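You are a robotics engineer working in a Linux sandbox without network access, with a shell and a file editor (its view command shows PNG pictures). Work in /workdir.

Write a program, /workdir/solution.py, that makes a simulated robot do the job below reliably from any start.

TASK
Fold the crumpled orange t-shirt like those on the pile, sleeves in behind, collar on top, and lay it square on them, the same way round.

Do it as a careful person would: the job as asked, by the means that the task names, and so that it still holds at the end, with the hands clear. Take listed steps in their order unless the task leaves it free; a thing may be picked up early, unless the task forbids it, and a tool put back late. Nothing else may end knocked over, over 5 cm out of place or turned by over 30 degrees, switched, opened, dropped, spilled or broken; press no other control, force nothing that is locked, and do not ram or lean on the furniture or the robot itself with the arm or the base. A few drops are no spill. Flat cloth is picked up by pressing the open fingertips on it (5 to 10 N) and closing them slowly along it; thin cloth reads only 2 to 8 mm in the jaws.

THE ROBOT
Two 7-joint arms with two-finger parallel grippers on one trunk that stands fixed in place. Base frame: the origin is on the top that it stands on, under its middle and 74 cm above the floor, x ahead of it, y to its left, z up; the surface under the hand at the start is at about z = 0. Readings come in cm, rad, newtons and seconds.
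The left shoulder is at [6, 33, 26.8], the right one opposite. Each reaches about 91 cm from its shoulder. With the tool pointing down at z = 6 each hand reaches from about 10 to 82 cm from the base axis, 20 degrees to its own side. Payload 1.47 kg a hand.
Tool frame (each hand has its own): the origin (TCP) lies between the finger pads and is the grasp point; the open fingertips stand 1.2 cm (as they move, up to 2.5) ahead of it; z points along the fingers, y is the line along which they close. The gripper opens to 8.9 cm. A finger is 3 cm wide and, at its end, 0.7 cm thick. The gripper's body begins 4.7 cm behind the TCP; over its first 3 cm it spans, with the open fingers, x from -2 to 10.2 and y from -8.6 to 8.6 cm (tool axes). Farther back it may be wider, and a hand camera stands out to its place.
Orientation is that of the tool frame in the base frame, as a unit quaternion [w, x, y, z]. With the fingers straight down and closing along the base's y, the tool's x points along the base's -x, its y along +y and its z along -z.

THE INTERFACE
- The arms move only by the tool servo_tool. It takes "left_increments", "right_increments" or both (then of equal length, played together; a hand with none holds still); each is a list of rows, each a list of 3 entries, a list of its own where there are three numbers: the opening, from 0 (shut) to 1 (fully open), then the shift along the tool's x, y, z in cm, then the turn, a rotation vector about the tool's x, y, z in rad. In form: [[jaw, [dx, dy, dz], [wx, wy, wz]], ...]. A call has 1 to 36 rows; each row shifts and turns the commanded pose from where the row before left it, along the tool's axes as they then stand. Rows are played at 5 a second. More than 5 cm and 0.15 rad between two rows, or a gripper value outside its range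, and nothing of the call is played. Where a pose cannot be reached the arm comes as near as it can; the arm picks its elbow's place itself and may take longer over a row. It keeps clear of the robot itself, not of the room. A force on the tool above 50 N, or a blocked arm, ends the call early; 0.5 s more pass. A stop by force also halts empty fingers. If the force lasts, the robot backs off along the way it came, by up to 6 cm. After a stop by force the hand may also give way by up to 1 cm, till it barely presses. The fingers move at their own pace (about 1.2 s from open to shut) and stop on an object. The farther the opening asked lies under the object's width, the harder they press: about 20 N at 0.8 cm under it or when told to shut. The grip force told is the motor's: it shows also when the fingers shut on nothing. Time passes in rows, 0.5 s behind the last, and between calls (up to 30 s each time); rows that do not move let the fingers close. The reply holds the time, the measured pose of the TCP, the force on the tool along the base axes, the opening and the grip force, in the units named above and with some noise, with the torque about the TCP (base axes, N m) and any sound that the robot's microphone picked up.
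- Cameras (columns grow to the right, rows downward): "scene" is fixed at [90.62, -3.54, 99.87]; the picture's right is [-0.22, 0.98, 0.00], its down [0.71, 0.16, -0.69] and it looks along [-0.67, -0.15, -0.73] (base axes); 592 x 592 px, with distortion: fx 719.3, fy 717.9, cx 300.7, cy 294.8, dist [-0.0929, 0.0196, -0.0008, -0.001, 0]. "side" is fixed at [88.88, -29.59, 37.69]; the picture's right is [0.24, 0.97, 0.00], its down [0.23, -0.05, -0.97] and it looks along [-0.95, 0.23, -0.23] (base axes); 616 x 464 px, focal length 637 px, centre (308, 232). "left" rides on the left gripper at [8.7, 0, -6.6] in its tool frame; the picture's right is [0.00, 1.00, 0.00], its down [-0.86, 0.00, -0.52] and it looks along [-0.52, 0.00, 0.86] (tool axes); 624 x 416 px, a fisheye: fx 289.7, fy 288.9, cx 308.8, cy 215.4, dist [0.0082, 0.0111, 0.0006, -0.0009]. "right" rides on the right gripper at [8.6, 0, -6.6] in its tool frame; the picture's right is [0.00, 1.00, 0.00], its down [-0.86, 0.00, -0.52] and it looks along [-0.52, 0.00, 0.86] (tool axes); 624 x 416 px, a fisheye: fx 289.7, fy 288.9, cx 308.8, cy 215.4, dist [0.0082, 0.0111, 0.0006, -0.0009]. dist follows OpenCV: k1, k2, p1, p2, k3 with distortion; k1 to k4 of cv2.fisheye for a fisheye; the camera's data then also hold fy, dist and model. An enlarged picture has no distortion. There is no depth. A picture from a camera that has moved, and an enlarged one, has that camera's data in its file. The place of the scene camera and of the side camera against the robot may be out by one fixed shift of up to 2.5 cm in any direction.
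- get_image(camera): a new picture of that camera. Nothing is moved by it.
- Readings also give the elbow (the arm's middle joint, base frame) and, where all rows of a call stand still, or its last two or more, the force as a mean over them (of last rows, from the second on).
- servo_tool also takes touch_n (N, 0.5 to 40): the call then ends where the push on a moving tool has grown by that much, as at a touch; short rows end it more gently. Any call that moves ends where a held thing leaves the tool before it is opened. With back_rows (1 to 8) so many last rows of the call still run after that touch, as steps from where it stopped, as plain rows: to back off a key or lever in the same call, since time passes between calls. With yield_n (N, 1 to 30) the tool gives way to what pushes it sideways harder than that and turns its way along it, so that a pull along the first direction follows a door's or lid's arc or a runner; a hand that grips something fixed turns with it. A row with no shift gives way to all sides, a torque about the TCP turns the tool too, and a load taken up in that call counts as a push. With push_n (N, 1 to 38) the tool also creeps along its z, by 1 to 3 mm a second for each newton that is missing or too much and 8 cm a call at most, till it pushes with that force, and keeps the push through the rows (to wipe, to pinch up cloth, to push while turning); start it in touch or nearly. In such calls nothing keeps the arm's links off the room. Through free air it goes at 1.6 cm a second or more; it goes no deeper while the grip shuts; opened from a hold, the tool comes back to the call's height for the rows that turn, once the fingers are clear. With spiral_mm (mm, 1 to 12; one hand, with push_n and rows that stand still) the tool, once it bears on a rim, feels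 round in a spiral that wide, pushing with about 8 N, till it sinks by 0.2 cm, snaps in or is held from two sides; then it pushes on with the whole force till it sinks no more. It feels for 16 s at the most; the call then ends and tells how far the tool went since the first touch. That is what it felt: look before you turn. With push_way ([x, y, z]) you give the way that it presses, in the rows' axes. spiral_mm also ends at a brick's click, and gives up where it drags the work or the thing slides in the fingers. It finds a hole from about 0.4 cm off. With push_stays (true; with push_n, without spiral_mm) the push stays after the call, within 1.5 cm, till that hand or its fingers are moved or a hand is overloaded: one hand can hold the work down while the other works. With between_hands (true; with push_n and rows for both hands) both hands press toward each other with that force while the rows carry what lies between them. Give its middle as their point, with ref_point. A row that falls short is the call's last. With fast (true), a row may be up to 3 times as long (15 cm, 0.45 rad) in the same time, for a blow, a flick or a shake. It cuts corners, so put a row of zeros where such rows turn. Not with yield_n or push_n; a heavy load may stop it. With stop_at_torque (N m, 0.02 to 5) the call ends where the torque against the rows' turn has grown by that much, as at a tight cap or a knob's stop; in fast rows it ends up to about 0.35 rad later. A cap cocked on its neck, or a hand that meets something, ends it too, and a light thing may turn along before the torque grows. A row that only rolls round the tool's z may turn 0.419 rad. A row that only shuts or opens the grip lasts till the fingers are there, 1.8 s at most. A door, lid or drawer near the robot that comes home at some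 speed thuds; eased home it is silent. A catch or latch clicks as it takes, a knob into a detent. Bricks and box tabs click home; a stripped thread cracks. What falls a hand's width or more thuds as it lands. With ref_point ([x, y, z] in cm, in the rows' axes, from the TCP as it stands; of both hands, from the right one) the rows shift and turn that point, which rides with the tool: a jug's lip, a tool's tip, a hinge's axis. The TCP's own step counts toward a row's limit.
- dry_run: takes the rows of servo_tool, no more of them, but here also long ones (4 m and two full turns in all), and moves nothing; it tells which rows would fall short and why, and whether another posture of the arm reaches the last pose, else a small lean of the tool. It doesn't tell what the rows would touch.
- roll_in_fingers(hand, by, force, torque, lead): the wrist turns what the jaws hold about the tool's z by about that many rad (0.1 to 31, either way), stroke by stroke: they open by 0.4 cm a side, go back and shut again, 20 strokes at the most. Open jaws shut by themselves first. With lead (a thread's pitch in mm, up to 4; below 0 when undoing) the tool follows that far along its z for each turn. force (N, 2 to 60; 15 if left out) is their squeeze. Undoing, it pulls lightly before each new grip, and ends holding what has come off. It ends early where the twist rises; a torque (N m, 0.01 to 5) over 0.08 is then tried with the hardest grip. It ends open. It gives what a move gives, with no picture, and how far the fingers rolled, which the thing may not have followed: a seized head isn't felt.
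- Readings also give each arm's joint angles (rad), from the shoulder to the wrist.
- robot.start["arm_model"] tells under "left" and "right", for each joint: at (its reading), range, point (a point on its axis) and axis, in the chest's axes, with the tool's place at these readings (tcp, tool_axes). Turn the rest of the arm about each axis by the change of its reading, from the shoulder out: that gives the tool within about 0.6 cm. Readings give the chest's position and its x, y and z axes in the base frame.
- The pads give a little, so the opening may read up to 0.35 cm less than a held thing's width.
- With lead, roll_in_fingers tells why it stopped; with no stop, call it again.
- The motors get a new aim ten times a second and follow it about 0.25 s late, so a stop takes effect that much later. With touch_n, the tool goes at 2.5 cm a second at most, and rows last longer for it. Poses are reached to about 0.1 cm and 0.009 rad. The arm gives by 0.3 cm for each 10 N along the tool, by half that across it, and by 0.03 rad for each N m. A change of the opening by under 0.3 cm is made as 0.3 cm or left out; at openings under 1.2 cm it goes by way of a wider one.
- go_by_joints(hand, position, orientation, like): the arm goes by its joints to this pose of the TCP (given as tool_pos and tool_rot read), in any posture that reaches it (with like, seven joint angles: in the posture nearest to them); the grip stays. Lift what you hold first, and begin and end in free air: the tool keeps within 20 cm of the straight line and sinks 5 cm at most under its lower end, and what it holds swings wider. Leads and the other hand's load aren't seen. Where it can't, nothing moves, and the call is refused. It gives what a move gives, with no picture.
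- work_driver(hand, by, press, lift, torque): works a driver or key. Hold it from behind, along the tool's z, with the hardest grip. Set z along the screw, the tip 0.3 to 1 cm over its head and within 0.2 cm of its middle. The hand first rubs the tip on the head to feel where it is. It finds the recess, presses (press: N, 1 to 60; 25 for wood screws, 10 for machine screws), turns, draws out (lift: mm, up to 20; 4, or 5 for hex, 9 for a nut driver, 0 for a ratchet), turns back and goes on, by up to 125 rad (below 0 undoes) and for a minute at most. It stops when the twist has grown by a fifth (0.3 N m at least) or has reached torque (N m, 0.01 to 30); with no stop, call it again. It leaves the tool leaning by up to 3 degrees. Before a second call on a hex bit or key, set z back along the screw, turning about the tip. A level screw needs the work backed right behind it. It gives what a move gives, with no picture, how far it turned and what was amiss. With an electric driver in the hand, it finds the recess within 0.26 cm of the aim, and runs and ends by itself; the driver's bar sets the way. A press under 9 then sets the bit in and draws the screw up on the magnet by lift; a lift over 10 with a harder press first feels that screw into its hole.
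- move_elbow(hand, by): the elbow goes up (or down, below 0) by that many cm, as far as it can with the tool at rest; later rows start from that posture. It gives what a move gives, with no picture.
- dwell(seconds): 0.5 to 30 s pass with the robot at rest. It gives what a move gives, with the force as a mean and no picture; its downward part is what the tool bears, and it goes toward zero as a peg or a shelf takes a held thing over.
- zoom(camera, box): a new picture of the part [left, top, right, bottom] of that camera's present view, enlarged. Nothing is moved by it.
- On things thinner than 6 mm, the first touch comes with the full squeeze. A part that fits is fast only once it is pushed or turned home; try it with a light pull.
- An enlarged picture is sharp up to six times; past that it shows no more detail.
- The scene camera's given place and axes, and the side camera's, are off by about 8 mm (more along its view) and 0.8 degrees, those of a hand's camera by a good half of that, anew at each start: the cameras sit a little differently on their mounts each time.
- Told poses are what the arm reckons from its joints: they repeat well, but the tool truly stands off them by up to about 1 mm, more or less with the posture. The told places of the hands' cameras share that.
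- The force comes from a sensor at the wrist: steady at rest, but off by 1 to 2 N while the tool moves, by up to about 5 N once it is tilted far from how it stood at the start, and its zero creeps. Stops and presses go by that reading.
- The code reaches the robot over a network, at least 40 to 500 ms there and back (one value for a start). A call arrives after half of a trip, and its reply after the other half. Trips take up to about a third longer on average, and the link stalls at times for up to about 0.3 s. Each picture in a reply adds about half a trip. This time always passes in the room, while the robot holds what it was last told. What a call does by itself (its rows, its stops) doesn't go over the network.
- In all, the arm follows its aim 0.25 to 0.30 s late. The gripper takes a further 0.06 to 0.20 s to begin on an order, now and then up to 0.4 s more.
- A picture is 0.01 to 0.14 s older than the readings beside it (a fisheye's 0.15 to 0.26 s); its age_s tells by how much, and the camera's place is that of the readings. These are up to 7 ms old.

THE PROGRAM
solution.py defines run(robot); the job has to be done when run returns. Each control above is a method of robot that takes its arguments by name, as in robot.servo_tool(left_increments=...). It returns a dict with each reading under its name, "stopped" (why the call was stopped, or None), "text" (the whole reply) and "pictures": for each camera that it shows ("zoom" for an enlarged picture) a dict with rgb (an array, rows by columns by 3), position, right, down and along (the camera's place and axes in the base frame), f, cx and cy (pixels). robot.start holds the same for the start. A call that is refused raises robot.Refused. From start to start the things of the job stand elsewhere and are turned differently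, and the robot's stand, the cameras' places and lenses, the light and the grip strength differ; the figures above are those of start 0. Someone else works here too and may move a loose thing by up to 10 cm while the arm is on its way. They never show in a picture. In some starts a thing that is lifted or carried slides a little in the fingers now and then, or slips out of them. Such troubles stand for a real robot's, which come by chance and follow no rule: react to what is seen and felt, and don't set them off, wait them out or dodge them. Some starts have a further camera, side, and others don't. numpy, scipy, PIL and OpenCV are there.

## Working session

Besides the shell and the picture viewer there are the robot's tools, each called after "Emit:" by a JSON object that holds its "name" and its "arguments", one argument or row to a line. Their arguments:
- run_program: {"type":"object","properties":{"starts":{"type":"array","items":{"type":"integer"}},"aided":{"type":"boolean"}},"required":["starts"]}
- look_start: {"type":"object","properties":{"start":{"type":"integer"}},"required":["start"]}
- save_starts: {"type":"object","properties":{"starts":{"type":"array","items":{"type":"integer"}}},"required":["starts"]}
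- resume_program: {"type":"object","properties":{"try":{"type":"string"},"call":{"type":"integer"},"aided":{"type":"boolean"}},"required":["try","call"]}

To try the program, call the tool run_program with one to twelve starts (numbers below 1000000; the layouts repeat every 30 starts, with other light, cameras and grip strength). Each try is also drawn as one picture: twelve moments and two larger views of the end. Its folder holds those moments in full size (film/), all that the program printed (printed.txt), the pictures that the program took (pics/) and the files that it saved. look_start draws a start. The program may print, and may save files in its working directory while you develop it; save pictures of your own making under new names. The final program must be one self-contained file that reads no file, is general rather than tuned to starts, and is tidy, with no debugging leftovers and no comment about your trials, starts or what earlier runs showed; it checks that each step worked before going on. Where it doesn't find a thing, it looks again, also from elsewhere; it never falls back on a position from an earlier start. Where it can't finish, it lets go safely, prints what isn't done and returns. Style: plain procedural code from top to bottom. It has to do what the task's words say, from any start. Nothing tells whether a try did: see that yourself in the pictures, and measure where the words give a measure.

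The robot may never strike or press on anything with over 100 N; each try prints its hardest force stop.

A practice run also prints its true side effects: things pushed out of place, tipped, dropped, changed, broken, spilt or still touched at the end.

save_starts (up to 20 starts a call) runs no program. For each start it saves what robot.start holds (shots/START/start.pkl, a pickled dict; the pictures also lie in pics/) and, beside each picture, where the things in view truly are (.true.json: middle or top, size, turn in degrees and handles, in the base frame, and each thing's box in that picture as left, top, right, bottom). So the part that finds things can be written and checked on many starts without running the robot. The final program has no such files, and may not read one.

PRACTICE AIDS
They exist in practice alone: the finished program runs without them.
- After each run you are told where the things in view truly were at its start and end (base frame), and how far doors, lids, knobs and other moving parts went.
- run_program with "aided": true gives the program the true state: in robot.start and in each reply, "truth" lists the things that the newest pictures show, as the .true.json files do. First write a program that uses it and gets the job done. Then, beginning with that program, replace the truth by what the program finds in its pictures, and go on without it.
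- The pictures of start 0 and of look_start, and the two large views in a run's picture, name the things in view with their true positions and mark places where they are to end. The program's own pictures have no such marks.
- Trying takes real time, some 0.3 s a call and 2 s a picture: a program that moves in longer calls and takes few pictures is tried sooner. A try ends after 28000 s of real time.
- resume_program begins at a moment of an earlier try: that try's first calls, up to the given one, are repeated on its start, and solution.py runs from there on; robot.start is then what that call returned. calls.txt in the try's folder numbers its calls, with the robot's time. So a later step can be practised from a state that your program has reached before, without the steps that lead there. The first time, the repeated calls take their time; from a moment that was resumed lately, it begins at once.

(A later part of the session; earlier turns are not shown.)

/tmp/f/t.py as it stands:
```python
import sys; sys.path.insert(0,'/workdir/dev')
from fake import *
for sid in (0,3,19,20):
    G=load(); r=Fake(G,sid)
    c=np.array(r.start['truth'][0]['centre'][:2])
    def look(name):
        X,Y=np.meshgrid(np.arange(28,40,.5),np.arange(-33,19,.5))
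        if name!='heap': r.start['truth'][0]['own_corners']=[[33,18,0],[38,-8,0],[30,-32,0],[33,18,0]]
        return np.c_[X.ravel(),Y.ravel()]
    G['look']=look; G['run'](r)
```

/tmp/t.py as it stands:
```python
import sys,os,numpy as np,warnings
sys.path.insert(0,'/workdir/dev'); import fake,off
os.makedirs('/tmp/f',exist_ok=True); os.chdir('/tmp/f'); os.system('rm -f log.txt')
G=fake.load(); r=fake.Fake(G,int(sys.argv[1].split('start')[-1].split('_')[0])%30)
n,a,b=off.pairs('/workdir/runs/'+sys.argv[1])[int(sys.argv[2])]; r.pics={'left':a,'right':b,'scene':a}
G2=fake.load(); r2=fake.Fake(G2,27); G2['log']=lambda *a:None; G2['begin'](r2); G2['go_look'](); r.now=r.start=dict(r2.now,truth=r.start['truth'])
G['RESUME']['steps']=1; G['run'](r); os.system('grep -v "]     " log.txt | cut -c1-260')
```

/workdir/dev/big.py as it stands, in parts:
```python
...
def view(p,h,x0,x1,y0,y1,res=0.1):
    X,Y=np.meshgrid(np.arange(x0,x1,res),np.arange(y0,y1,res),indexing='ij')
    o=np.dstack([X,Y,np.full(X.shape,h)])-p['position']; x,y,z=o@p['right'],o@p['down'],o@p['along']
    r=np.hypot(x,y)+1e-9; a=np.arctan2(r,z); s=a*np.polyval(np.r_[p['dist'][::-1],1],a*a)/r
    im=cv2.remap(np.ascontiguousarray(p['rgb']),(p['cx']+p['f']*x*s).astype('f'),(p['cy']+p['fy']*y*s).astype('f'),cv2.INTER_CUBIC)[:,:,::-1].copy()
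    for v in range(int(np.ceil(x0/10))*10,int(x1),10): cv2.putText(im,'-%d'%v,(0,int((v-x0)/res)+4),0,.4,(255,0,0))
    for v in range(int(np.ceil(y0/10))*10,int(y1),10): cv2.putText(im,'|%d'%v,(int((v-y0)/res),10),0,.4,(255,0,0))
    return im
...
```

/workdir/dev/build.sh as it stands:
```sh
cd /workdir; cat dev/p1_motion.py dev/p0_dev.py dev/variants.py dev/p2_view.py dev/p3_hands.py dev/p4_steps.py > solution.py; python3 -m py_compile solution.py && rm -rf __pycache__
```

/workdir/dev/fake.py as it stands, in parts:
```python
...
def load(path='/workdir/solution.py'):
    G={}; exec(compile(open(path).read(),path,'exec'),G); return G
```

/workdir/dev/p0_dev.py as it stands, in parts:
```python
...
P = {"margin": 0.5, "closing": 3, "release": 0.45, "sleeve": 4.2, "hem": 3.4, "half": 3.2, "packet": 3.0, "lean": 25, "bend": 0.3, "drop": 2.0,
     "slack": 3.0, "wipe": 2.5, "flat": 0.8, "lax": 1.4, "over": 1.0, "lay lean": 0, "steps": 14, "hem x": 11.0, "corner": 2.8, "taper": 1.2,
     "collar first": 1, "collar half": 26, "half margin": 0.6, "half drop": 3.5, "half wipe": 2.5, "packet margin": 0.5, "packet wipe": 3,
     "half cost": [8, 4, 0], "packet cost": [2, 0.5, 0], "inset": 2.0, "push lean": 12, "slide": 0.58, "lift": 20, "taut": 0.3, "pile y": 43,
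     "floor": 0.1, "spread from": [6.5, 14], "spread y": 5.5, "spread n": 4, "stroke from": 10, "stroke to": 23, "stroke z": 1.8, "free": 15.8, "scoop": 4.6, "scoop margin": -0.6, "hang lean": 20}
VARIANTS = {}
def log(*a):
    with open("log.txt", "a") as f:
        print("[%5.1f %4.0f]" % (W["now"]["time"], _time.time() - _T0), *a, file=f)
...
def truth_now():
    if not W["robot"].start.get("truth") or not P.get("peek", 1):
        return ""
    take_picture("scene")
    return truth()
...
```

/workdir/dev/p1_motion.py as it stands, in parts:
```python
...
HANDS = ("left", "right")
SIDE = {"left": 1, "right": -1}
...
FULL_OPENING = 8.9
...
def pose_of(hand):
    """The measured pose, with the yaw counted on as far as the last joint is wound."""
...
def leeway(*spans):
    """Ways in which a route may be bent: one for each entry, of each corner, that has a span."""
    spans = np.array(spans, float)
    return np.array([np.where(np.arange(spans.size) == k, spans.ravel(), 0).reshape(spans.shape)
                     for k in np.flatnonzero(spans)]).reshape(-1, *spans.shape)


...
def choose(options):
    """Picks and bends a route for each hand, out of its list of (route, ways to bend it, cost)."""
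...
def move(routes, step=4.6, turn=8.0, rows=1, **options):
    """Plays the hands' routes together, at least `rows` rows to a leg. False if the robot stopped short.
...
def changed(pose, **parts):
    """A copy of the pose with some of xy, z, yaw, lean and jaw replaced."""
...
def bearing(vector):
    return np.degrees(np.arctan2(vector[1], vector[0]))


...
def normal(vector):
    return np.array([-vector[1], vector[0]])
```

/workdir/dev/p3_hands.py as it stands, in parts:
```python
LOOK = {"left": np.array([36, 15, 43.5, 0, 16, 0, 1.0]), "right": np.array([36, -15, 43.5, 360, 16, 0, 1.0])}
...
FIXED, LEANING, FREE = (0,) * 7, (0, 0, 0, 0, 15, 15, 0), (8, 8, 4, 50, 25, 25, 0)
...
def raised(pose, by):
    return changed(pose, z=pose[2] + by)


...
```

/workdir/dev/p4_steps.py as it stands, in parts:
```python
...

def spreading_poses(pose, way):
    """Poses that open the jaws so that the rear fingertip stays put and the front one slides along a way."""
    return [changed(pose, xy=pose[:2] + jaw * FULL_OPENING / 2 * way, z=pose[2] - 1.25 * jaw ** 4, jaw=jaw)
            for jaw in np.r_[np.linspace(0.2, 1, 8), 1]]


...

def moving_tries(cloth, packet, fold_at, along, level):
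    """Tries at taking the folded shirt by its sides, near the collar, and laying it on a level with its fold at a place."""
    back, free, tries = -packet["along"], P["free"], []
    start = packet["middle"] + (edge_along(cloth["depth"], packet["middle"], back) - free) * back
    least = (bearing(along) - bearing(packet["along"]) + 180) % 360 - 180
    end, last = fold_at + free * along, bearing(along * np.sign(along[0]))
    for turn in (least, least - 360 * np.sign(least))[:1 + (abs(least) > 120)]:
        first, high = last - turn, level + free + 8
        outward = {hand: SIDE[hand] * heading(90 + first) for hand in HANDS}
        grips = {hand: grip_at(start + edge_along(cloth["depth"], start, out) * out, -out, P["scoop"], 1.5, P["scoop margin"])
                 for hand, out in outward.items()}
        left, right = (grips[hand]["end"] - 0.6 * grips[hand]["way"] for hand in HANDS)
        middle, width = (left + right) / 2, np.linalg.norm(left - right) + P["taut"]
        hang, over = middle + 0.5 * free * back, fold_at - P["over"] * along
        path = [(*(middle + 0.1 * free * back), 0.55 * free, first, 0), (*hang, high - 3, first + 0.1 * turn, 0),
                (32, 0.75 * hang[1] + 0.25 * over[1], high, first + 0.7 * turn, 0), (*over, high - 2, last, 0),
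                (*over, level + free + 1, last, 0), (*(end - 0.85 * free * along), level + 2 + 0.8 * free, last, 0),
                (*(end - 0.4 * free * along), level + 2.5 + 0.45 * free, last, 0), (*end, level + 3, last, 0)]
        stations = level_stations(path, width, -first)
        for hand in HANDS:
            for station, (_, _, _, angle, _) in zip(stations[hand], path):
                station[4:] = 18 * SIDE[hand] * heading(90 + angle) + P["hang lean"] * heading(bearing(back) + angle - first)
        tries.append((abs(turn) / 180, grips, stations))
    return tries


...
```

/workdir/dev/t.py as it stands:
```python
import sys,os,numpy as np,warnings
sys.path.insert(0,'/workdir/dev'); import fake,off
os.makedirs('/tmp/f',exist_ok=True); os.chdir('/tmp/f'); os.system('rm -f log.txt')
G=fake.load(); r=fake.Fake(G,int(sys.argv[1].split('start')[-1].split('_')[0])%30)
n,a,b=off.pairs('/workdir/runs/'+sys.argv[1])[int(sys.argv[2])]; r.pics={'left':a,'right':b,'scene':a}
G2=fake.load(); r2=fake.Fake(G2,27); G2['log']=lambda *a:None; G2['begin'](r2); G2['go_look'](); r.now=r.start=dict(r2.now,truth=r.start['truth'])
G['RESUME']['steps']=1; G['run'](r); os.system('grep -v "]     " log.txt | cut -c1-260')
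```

```bash
cd /workdir; cut -c1-250 runs/021_start27/log.txt; ls runs/021_start27/pics; cat > dev/lk.py <<'E'
"""lk.py TRY : enlarged top views (left camera) at every LOOK of the try -> dev/a.png"""
import sys,glob,cv2,numpy as np
sys.path.insert(0,'/workdir/dev'); from big import view; from cam import load
ims=[]
for t in sys.argv[1:]:
  for d in sorted(glob.glob('/workdir/runs/'+t+'*')):
    ps=[load(f) for f in sorted(glob.glob(d+'/pics/*_left.png'))]
    ps=[p for p in ps if abs(p['position'][1]-15)<2 and p['position'][2]>40]
    ims+=[view(p,1.5,4,58,-24,18,0.13) for p in ps]
while len(ims)%4 and len(ims)>4: ims.append(ims[0]*0)
cv2.imwrite('/workdir/dev/a.png',np.vstack([np.hstack(ims[i:i+4]) for i in range(0,len(ims),4)]))
E
python3 dev/lk.py 021
```

```text
[223.5    2]   back 5.0 it0 bend 0.0 
[225.2    4]     l [36.0, 15.0, 43.5, -0.0, 15.9, -0.2] g8.87 F[-0.1, -0.6, 0.1] r [36.0, -15.0, 43.6, 360.0, 16.3, -0.3] g8.87 F[0.3, 0.5, 0.6]
[225.2    9] LOOK 1 halved area 414 print 0 call 102 {'middle': [25.6, -1.54], 'along': [-0.1, 0.99], 'width': 20.28, 'length': 23.16, 'fill': 0.88} {'own_corners': [[19.1, 1.0, 1.5], [17.7, -6.9, 1.6], [22.5, -4.6, 0.8], [20.1, -1.8, 0.9]], 'neck': 
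[225.2    9]   plan smooth 2.6 it3 bend 5.5  [[29.0, 4.0, 2.0, 276.0, -4.0, 38.0, 0.0], [30.0, -7.0, 2.0, 276.0, 1.0, -14.0, 0.0]]
[231.9   18]     l [28.7, 4.2, 9.5, 276.1, -4.3, 38.0] g0.00 F[-0.9, 0.7, -0.5] r [29.9, -6.7, 9.4, 276.2, 1.1, -13.4] g0.00 F[0.1, 0.3, 0.2]
[234.5   28]     l [28.6, 4.3, 2.5, 276.4, -3.9, 38.0] g0.00 F[-0.7, 0.8, -0.3] r [29.8, -6.6, 2.5, 276.0, 1.1, -13.4] g0.00 F[0.4, 0.1, 0.4]
[236.9   56]     l [28.7, 4.0, 2.1, 276.3, -4.0, 37.9] g0.00 F[-0.8, 0.9, 0.4] r [29.8, -6.3, 1.5, 276.1, 1.1, -13.4] g0.00 F[-0.1, 0.0, 0.9]
[239.7   91]     l [24.2, 3.4, 0.9, 275.9, -3.7, 38.1] g8.87 F[0.3, 0.0, 2.8] r [25.3, -6.8, 0.4, 276.0, 1.4, -13.4] g8.87 F[0.1, 0.9, 1.2]
[241.1  107]     l [24.2, 3.5, 5.8, 276.0, -3.7, 37.9] g8.87 F[-0.9, 0.5, -0.3] r [25.3, -6.9, 5.3, 276.0, 1.2, -13.4] g8.87 F[-0.2, 0.3, -0.1]
[241.1  112] spread {'own_corners': [[16.3, 2.0, 1.4], [13.9, -6.1, 1.6], [18.9, -4.4, 0.8], [17.0, -1.1, 0.8]], 'neck': [21.5, -1.8, 3.2], 'top_z': 6.9, 'lies_open': 0.22, 'centre': [21.5, -2.0, 1.9]}
[244.5  141]     l [21.2, 3.5, 2.5, 276.0, -4.2, 38.1] g0.00 F[-1.0, 0.7, -0.2] r [22.3, -7.3, 2.6, 275.9, 1.5, -13.6] g0.00 F[-0.5, 0.2, 0.4]
[246.8  166]     l [21.2, 3.0, 2.0, 276.1, -4.2, 38.0] g0.00 F[-0.8, 1.0, 0.0] r [22.3, -7.1, 1.7, 275.9, 1.5, -13.6] g0.00 F[0.3, 0.3, 0.4]
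[249.6  200]     l [16.8, 2.5, 0.9, 276.2, -4.0, 38.1] g8.93 F[0.6, -0.6, 3.5] r [17.8, -7.6, 0.5, 275.8, 1.3, -13.7] g8.93 F[-0.5, 1.3, 0.8]
[251.0  216]     l [16.8, 2.6, 5.7, 276.2, -4.1, 37.9] g8.87 F[-0.4, 0.5, 0.2] r [17.9, -7.6, 5.4, 275.7, 1.1, -13.7] g8.87 F[0.2, 0.4, 0.2]
[251.0  221] spread {'own_corners': [[10.4, 1.5, 1.3], [8.9, -7.0, 1.6], [13.9, -4.6, 0.8], [11.5, -1.7, 0.8]], 'neck': [15.1, -3.4, 2.7], 'top_z': 6.4, 'lies_open': 0.23, 'centre': [16.1, -2.1, 1.5]}
[251.0  221]   back 2.6 it4 bend 3.1 
[257.6  234]     l [36.0, 14.9, 43.5, -0.5, 16.1, 0.2] g8.87 F[-0.3, -0.6, -0.2] r [36.2, -14.8, 43.5, 360.0, 16.3, 0.3] g8.87 F[-0.3, 0.1, 0.4]
[259.5  241] LOOK 2 halved area 432 print 0 call 117 {'middle': [16.61, -2.16], 'along': [-0.13, 0.99], 'width': 20.78, 'length': 23.3, 'fill': 0.89} {'own_corners': [[10.4, 1.5, 1.3], [8.9, -7.0, 1.6], [13.9, -4.6, 0.8], [11.5, -1.7, 0.8]], 'neck': 
135_left.json
135_left.png
136_right.json
136_right.png
143_scene.json
143_scene.png
148_scene.json
148_scene.png
151_left.json
151_left.png
152_right.json
152_right.png
```

View /workdir/dev/a.png

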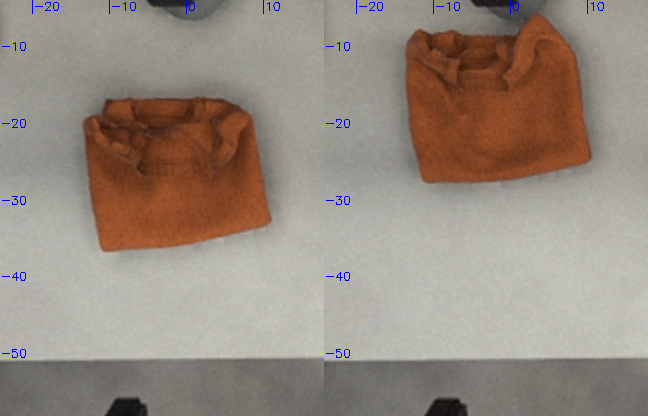

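```bash
cd /workdir; python3 - <<'E'
s=open('dev/p4_steps.py').read()
a=s.index('def spreading_poses'); b=s.index('def moving_tries')
s=s[:a]+'''def spreading_poses(pose, way, rise):
    """Poses that open the jaws about the rear fingertip, with the front one passing along a way, higher by `rise`."""
    poses = []
    for jaw in np.r_[np.linspace(0.25, 1, 8), 1]:
        span = jaw * FULL_OPENING + 0.7
        poses.append(pose + np.r_[span / 2 * way, rise / 2 - 1.25 * jaw ** 4, 0, -np.degrees(rise / span) * way, jaw])
    return np.array(poses)


def smooth_collar(fold_at, along, level):
    """Rolls out a collar that lies turned back: in each hand one finger holds the shirt while the other strokes it."""
    options, strokes = {}, P["strokes"]
    for hand in HANDS:
        options[hand], out = [], SIDE[hand] * normal(along) * np.sign(along[0])
        for yaw in (bearing(along) - 90) % 180 + np.array([-180, 0, 180, 360]):
            rears = [np.r_[fold_at + start * along + P["spread y"] * out, level + 2.2, yaw, 15 * out, 0] for start, _ in strokes]
            route = np.vstack([spreading_poses(rear, along, rise)[[0, -1]] for rear, (_, rise) in zip(rears, strokes)])
            route = np.vstack([changed((pose_of(hand) + route[0]) / 2, z=28), raised(route[0], 7), route])
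            tilt = np.zeros((1, len(route), 7))
            tilt[0, 1:, 4:6] = 10 * out
            options[hand].append((route, np.concatenate([leeway(FREE, LEANING, *[FIXED] * (len(route) - 2)), tilt]), 0))
    chosen = choose(options)
    log("  plan smooth %.1f" % chosen["room"], chosen["explain"], [chosen["routes"][h][2].round().tolist() for h in HANDS])  #DEV
    routes = chosen["routes"]
    if chosen["room"] > 0.3 and move({hand: routes[hand][:2] for hand in HANDS}, step=9, turn=18, fast=True):
        for k, (_, rise) in enumerate(strokes, 1):
            move({hand: [raised(routes[hand][2 * k], 3)] * 2 + [routes[hand][2 * k]] for hand in HANDS}, rows=2)
            move({hand: pose_of(hand) for hand in HANDS}, rows=7, push_n=P["spread n"])
            steps = spreading_poses(np.zeros(7), along, rise)
            move({hand: pose_of(hand) + steps - steps[0] for hand in HANDS}, push_n=P["spread n"])
            move({hand: raised(pose_of(hand), 5) for hand in HANDS})
            log("spread", truth_now())  #DEV


'''+s[b:]
open('dev/p4_steps.py','w').write(s)
s=open('dev/p0_dev.py').read()
s=s.replace('"spread from": [6.5, 14], "spread y": 5.5, "spread n": 4,','"strokes": [(5, 0.7), (13, 0.4)], "spread y": 5.5, "spread n": 7,')
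open('dev/p0_dev.py','w').write(s)
E
sh dev/build.sh; python3 dev/t.py 014_start27 -1 2>&1| tail -8 | cut -c1-250; grep "]     " /tmp/f/log.txt | tail -12 | cut -c1-200
```

```text
[  6.3    0]   back 5.0 it0 bend 0.0 
[  7.6    0] LOOK 1 halved area 415 print 0 call 102 {'middle': [25.61, -1.48], 'along': [-0.1, 0.99], 'width': 20.31, 'length': 23.33, 'fill': 0.88} {'own_corners': [[35.8, -6.4, 0.6], [33.9, -11.4, 0.2], [29.3, -6.3, 0.1], [33.0, -23.9, 0.7]], 'nec
[  7.6    0]   plan smooth 2.8 it1 bend 0.3  [[29.0, 4.0, 3.0, 276.0, 12.0, 19.0, 0.0], [30.0, -7.0, 3.0, 96.0, 15.0, -13.0, 0.0]]
[ 19.1    1] spread {'own_corners': [[35.8, -6.4, 0.6], [33.9, -11.4, 0.2], [29.3, -6.3, 0.1], [33.0, -23.9, 0.7]], 'neck': [27.3, -13.9, 0.2], 'top_z': 8.0, 'lies_open': 0.2, 'centre': [30.7, -9.5, 2.6]}
[ 26.7    1] spread {'own_corners': [[35.8, -6.4, 0.6], [33.9, -11.4, 0.2], [29.3, -6.3, 0.1], [33.0, -23.9, 0.7]], 'neck': [27.3, -13.9, 0.2], 'top_z': 8.0, 'lies_open': 0.2, 'centre': [30.7, -9.5, 2.6]}
[ 26.7    1]   back 2.8 it3 bend 3.3 
[ 31.0    1] LOOK 2 halved area 415 print 0 call 117 {'middle': [25.61, -1.48], 'along': [-0.1, 0.99], 'width': 20.31, 'length': 23.33, 'fill': 0.88} {'own_corners': [[35.8, -6.4, 0.6], [33.9, -11.4, 0.2], [29.3, -6.3, 0.1], [33.0, -23.9, 0.7]], 'nec
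[  7.6    0]     l [36.0, 15.0, 43.5, 0.0, 16.0, 0.0] g8.88 F[0.0, 0.0, 0.0] r [36.0, -15.0, 43.5, 360.0, 16.0, 0.0] g8.88 F[0.0, 0.0, 0.0]
[ 11.5    0]     l [28.7, 4.4, 9.5, 276.0, 11.8, 18.8] g2.22 F[0.0, 0.0, 0.0] r [29.9, -6.6, 9.5, 96.0, 17.0, -13.4] g2.22 F[0.0, 0.0, 0.0]
[ 13.4    1]     l [28.7, 4.4, 2.5, 276.0, 11.8, 18.7] g2.22 F[0.0, 0.0, 0.0] r [29.9, -6.6, 2.5, 96.0, 15.2, -13.3] g2.22 F[0.0, 0.0, 0.0]
[ 15.5    1]     l [28.7, 4.4, 2.5, 276.0, 11.8, 18.7] g2.22 F[0.0, 0.0, 0.0] r [29.9, -6.6, 2.5, 96.0, 15.2, -13.3] g2.22 F[0.0, 0.0, 0.0]
[ 18.0    1]     l [25.4, 4.0, 1.3, 276.0, 2.3, 17.7] g8.88 F[0.0, 0.0, 0.0] r [26.5, -6.9, 1.3, 96.0, 5.7, -14.3] g8.88 F[0.0, 0.0, 0.0]
[ 19.1    1]     l [25.4, 4.0, 6.3, 276.0, 2.3, 17.7] g8.88 F[0.0, 0.0, 0.0] r [26.5, -6.9, 6.3, 96.0, 5.7, -14.3] g8.88 F[0.0, 0.0, 0.0]
[ 21.0    1]     l [20.7, 3.5, 2.4, 276.0, 6.0, 18.1] g2.22 F[0.0, 0.0, 0.0] r [21.9, -7.4, 2.4, 96.0, 9.3, -13.9] g2.22 F[0.0, 0.0, 0.0]
[ 23.1    1]     l [20.7, 3.5, 2.4, 276.0, 6.0, 18.1] g2.22 F[0.0, 0.0, 0.0] r [21.9, -7.4, 2.4, 96.0, 9.3, -13.9] g2.22 F[0.0, 0.0, 0.0]
[ 25.6    1]     l [17.4, 3.2, 1.1, 276.0, 0.6, 17.5] g8.88 F[0.0, 0.0, 0.0] r [18.6, -7.7, 1.2, 96.0, 3.9, -14.5] g8.88 F[0.0, 0.0, 0.0]
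[ 26.7    1]     l [17.4, 3.2, 6.2, 276.0, 0.6, 17.5] g8.88 F[0.0, 0.0, 0.0] r [18.6, -7.7, 6.2, 96.0, 3.9, -14.5] g8.88 F[0.0, 0.0, 0.0]
[ 31.0    1]     l [36.0, 15.0, 43.5, -0.0, 16.0, -0.0] g8.88 F[0.0, 0.0, 0.0] r [36.0, -15.0, 43.5, 360.0, 16.0, 0.0] g8.88 F[0.0, 0.0, 0.0]
```

Emit:
{"name": "resume_program", "arguments": {
  "try": "014_start27",
  "call": 99,
  "aided": true
}}

```text
start 27: the program ran to its end; ended at 261 s after 19 calls; force stops 0; side effects: none; picture: runs/022_start27/film.png
truly, at the start (base frame, cm): orange t-shirt middle [30.7, -9.5, 2.6], its own corners (two of the hem, then the upper outer ends) [[35.8, -6.4, 0.6], [33.9, -11.4, 0.2], [29.3, -6.3, 0.1], [33.0, -23.9, 0.7]], the middle of its top edge [27.3, -13.9, 0.2], 20% lying open
truly, at the end (base frame, cm): orange t-shirt middle [21.6, -2.7, 1.4], its own corners (two of the hem, then the upper outer ends) [[15.8, 0.6, 1.4], [14.4, -7.6, 1.2], [19.8, -6.7, 0.7], [17.0, -2.5, 0.8]], the middle of its top edge [14.3, -7.4, 2.6], 27% lying open
```

```bash
cd /workdir; cut -c1-250 runs/022_start27/log.txt; python3 dev/lk.py 022
```

```text
[223.5    2]   back 5.0 it0 bend 0.0 
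[225.2    4]     l [36.0, 15.0, 43.5, -0.0, 15.9, -0.2] g8.87 F[-0.1, -0.6, 0.1] r [36.0, -15.0, 43.6, 360.0, 16.3, -0.3] g8.87 F[0.3, 0.5, 0.6]
[225.2    8] LOOK 1 halved area 414 print 0 call 102 {'middle': [25.6, -1.54], 'along': [-0.1, 0.99], 'width': 20.28, 'length': 23.16, 'fill': 0.88} {'own_corners': [[19.1, 1.0, 1.5], [17.7, -6.9, 1.6], [22.5, -4.6, 0.8], [20.1, -1.8, 0.9]], 'neck': 
[225.2    9]   plan smooth 2.9 it1 bend 0.1  [[29.0, 4.0, 3.0, 276.0, 12.0, 18.0, 0.0], [30.0, -7.0, 3.0, 96.0, 15.0, -14.0, 0.0]]
[231.1   16]     l [28.7, 4.2, 9.5, 276.2, 11.7, 18.3] g2.29 F[-0.8, 0.0, 0.0] r [29.9, -6.7, 9.4, 95.9, 16.2, -13.7] g2.23 F[0.2, 0.3, 0.2]
[233.3   24]     l [28.7, 4.3, 2.6, 276.3, 11.9, 18.3] g2.29 F[-0.3, -0.1, -0.1] r [29.9, -6.6, 2.6, 96.3, 15.0, -13.8] g2.23 F[0.2, 0.1, 0.4]
[235.6   47]     l [28.5, 3.8, 1.5, 276.2, 11.6, 18.3] g2.29 F[0.6, 1.3, 5.8] r [29.7, -6.3, 1.5, 96.3, 14.7, -13.8] g2.23 F[0.4, -0.9, 5.2]
[238.4   81]     l [25.1, 3.4, 0.2, 275.7, 2.2, 17.4] g8.93 F[1.3, -0.3, 4.3] r [26.3, -6.6, 0.2, 96.3, 5.1, -14.6] g8.87 F[0.8, 0.5, 3.8]
[239.8   96]     l [25.1, 3.5, 5.0, 275.9, 2.3, 17.3] g8.84 F[-0.2, -0.3, -0.2] r [26.3, -6.7, 5.1, 96.1, 5.4, -14.6] g8.87 F[-0.2, 0.5, -0.3]
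[239.8  101] spread {'own_corners': [[18.6, 1.1, 1.4], [17.4, -7.1, 1.5], [22.1, -4.7, 0.8], [19.7, -1.9, 0.9]], 'neck': [21.6, -0.8, 3.3], 'top_z': 7.0, 'lies_open': 0.24, 'centre': [24.2, -2.0, 1.6]}
[242.7  122]     l [20.6, 3.5, 2.4, 276.1, 6.1, 17.7] g2.15 F[-0.3, 0.3, 0.5] r [21.9, -7.4, 2.4, 95.9, 9.4, -14.3] g2.15 F[0.2, 0.1, 0.8]
[245.1  152]     l [20.6, 3.2, 1.6, 276.0, 6.2, 17.7] g2.20 F[-0.8, 1.3, 4.5] r [21.7, -7.2, 1.4, 95.8, 9.4, -14.3] g2.20 F[0.5, -0.7, 4.4]
[247.8  194]     l [17.3, 2.9, 0.4, 276.1, 1.0, 17.4] g8.93 F[-0.1, -0.1, 2.0] r [18.4, -7.5, 0.2, 96.1, 4.2, -15.3] g8.96 F[0.7, 1.2, 3.0]
[250.2  220]     l [17.2, 2.8, 5.4, 276.3, 0.8, 17.4] g8.87 F[-0.4, 0.2, -0.1] r [18.3, -7.5, 5.2, 96.0, 4.1, -15.3] g8.84 F[-0.1, 0.5, -0.2]
[250.2  225] spread {'own_corners': [[15.8, 0.7, 1.3], [14.6, -7.6, 1.0], [19.5, -5.0, 0.8], [17.0, -2.4, 0.8]], 'neck': [15.9, -1.8, 5.2], 'top_z': 6.5, 'lies_open': 0.25, 'centre': [21.1, -2.1, 1.6]}
[250.2  225]   back 2.9 it1 bend 1.3 
[255.4  254]     l [36.1, 14.9, 43.6, -0.3, 16.0, -0.0] g8.87 F[0.3, -0.5, 0.1] r [36.0, -14.9, 43.6, 360.2, 15.9, -0.2] g8.87 F[0.1, 0.1, 0.2]
[259.0  263] LOOK 2 halved area 479 print 0 call 118 {'middle': [22.04, -3.21], 'along': [-0.34, 0.94], 'width': 22.14, 'length': 25.01, 'fill': 0.87} {'own_corners': [[15.8, 0.6, 1.4], [14.4, -7.6, 1.2], [19.8, -6.7, 0.7], [17.0, -2.5, 0.8]], 'neck'
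```

View /workdir/dev/a.png

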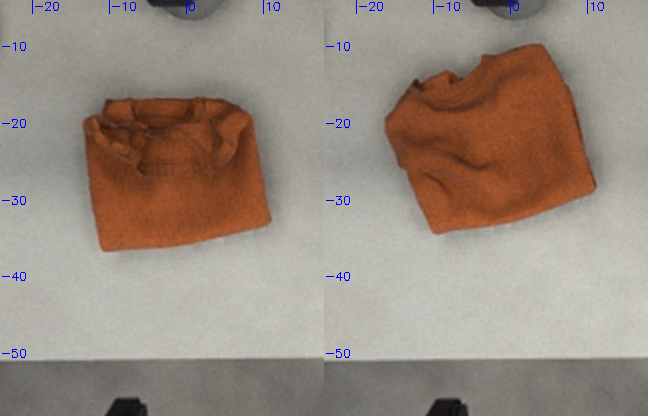

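```bash
cd /workdir; grep -v "]     " runs/014_start27/log.txt | cut -c1-420; ls runs/009_start27/*.pkl; grep "LOOK" runs/009_start27/log.txt | cut -c1-400; python3 - <<'E'
import pickle,numpy as np
W=pickle.load(open('/workdir/runs/014_start27/state01.pkl','rb')); print(W['arm']['left']['range'], W['call'])
E
python3 dev/lk.py 014 010
```

```text
[195.2    4]   back 5.0 it0 bend 0.0 
[196.9   11] LOOK 1 both_sides area 861 print 14 call 90 {'middle': [29.74, -1.3], 'along': [1.0, 0.07], 'width': 22.15, 'length': 43.67, 'fill': 0.89} {'own_corners': [[12.4, 1.2, 2.4], [10.7, -7.5, 2.0], [40.7, -3.5, 1.5], [43.3, 3.3, 2.5]], 'neck': [50.8, 0.3, 0.2], 'top_z': 5.2, 'lies_open': 0.49, 'centre': [29.8, -1.6, 0.9]}
[196.9   11]   plan ['left', 'right'] room 2.6 cost 1.7 it3 bend 8.0  tilts [11, 14]
[212.6  142]   plan release 2.1 it4 bend 0.7 Rjoints 2.1@2
[215.1  165]   back 3.2 it0 bend 0.0 
[223.5  184] LOOK 2 halved area 415 print 0 call 101 {'middle': [25.61, -1.48], 'along': [-0.1, 0.99], 'width': 20.31, 'length': 23.33, 'fill': 0.88} {'own_corners': [[19.1, 1.0, 1.5], [17.7, -6.9, 1.6], [22.5, -4.6, 0.8], [20.1, -1.8, 0.9]], 'neck': [26.1, -1.8, 2.5], 'top_z': 6.7, 'lies_open': 0.23, 'centre': [24.9, -1.9, 1.6]}
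[223.5  184]   plan ['left', 'right'] room 2.7 cost 1.3 it2 bend 2.0  tilts [8, 8]
[238.3  296] over pile {'own_corners': [[36.0, 21.3, 4.8], [40.2, 16.4, 1.5], [39.7, 25.0, 11.7], [37.5, 33.3, 12.0]], 'neck': [46.7, 32.3, 18.7], 'top_z': 23.9, 'lies_open': 0.21, 'centre': [42.0, 28.1, 11.9]}
[244.1  353] on pile {'own_corners': [[34.1, 20.6, 5.1], [40.1, 16.4, 1.6], [33.7, 25.6, 5.5], [32.7, 34.4, 4.2]], 'neck': [32.1, 31.4, 6.9], 'top_z': 8.6, 'lies_open': 0.26, 'centre': [34.7, 28.2, 4.9]}
[244.1  353]   plan release 2.7 it1 bend 0.1 
[247.9  381]   pile look 3.5 it0 bend 0.0  [33. 40. 37. 30. 14.  8.  1.]
[257.0  395] pile None
runs/009_start27/state01.pkl
runs/009_start27/state02.pkl
runs/009_start27/state03.pkl
runs/009_start27/state04.pkl
runs/009_start27/state05.pkl
[151.6  269] LOOK 1 open area 1494 print 106 call 70 {'middle': [30.5, -2.75], 'along': [-0.0, 1.0], 'width': 42.75, 'length': 47.75, 'fill': 0.73} {'own_corners': [[12.0, 13.8, 0.7], [11.6, -18.3, 1.6], [41.6, -26.0, 0.1], [43.5, 21.4, 0.1]], 'neck': [51.0, 0.0, 0.2], 'top_z': 3.2, 'lies_open': 0.84, 'centre': [29.9, -1.9, 0.5]}
[169.7  392] LOOK 2 one_side area 1202 print 75 call 79 {'middle': [30.38, -7.88], 'along': [-1.0, 0.0], 'width': 37.5, 'length': 43.0, 'fill': 0.75} {'own_corners': [[12.4, 1.2, 2.4], [11.1, -18.2, 1.5], [41.6, -26.0, 0.1], [43.4, 2.0, 2.0]], 'neck': [50.8, 0.3, 0.2], 'top_z': 4.5, 'lies_open': 0.68, 'centre': [29.8, -4.3, 0.7]}
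[195.2  544] LOOK 3 both_sides area 860 print 14 call 89 {'middle': [29.72, -1.32], 'along': [1.0, 0.07], 'width': 22.07, 'length': 43.67, 'fill': 0.89} {'own_corners': [[12.4, 1.2, 2.4], [10.7, -7.5, 2.0], [40.7, -3.5, 1.5], [43.3, 3.3, 2.5]], 'neck': [50.8, 0.3, 0.2], 'top_z': 5.2, 'lies_open': 0.49, 'centre': [29.8, -1.6, 0.9]}
[218.1  748] LOOK 4 halved area 428 print 0 call 98 {'middle': [42.04, -0.56], 'along': [-0.02, 1.0], 'width': 20.49, 'length': 22.68, 'fill': 0.92} {'own_corners': [[42.3, 1.6, 3.7], [47.8, -3.8, 1.2], [42.7, -3.4, 0.9], [45.7, 2.7, 2.1]], 'neck': [52.3, -0.1, -0.9], 'top_z': 6.8, 'lies_open': 0.25, 'centre': [41.0, -0.9, 1.5]}
[222.0  756] LOOK 5 halved area 427 print 0 call 101 {'middle': [42.06, -0.57], 'along': [-0.02, 1.0], 'width': 20.46, 'length': 22.66, 'fill': 0.92} {'own_corners': [[42.3, 1.6, 3.7], [47.8, -3.8, 1.2], [42.7, -3.4, 0.9], [45.7, 2.7, 2.1]], 'neck': [52.3, -0.1, -0.9], 'top_z': 6.8, 'lies_open': 0.25, 'centre': [41.0, -0.9, 1.5]}
[[-3.05433  3.05433]
 [-2.02458  2.05949]
 [-3.05433  3.05433]
 [-0.05236  3.15905]
 [-3.05433  3.05433]
 [-1.65806  3.10669]
 [-3.05433  3.05433]] 90
```

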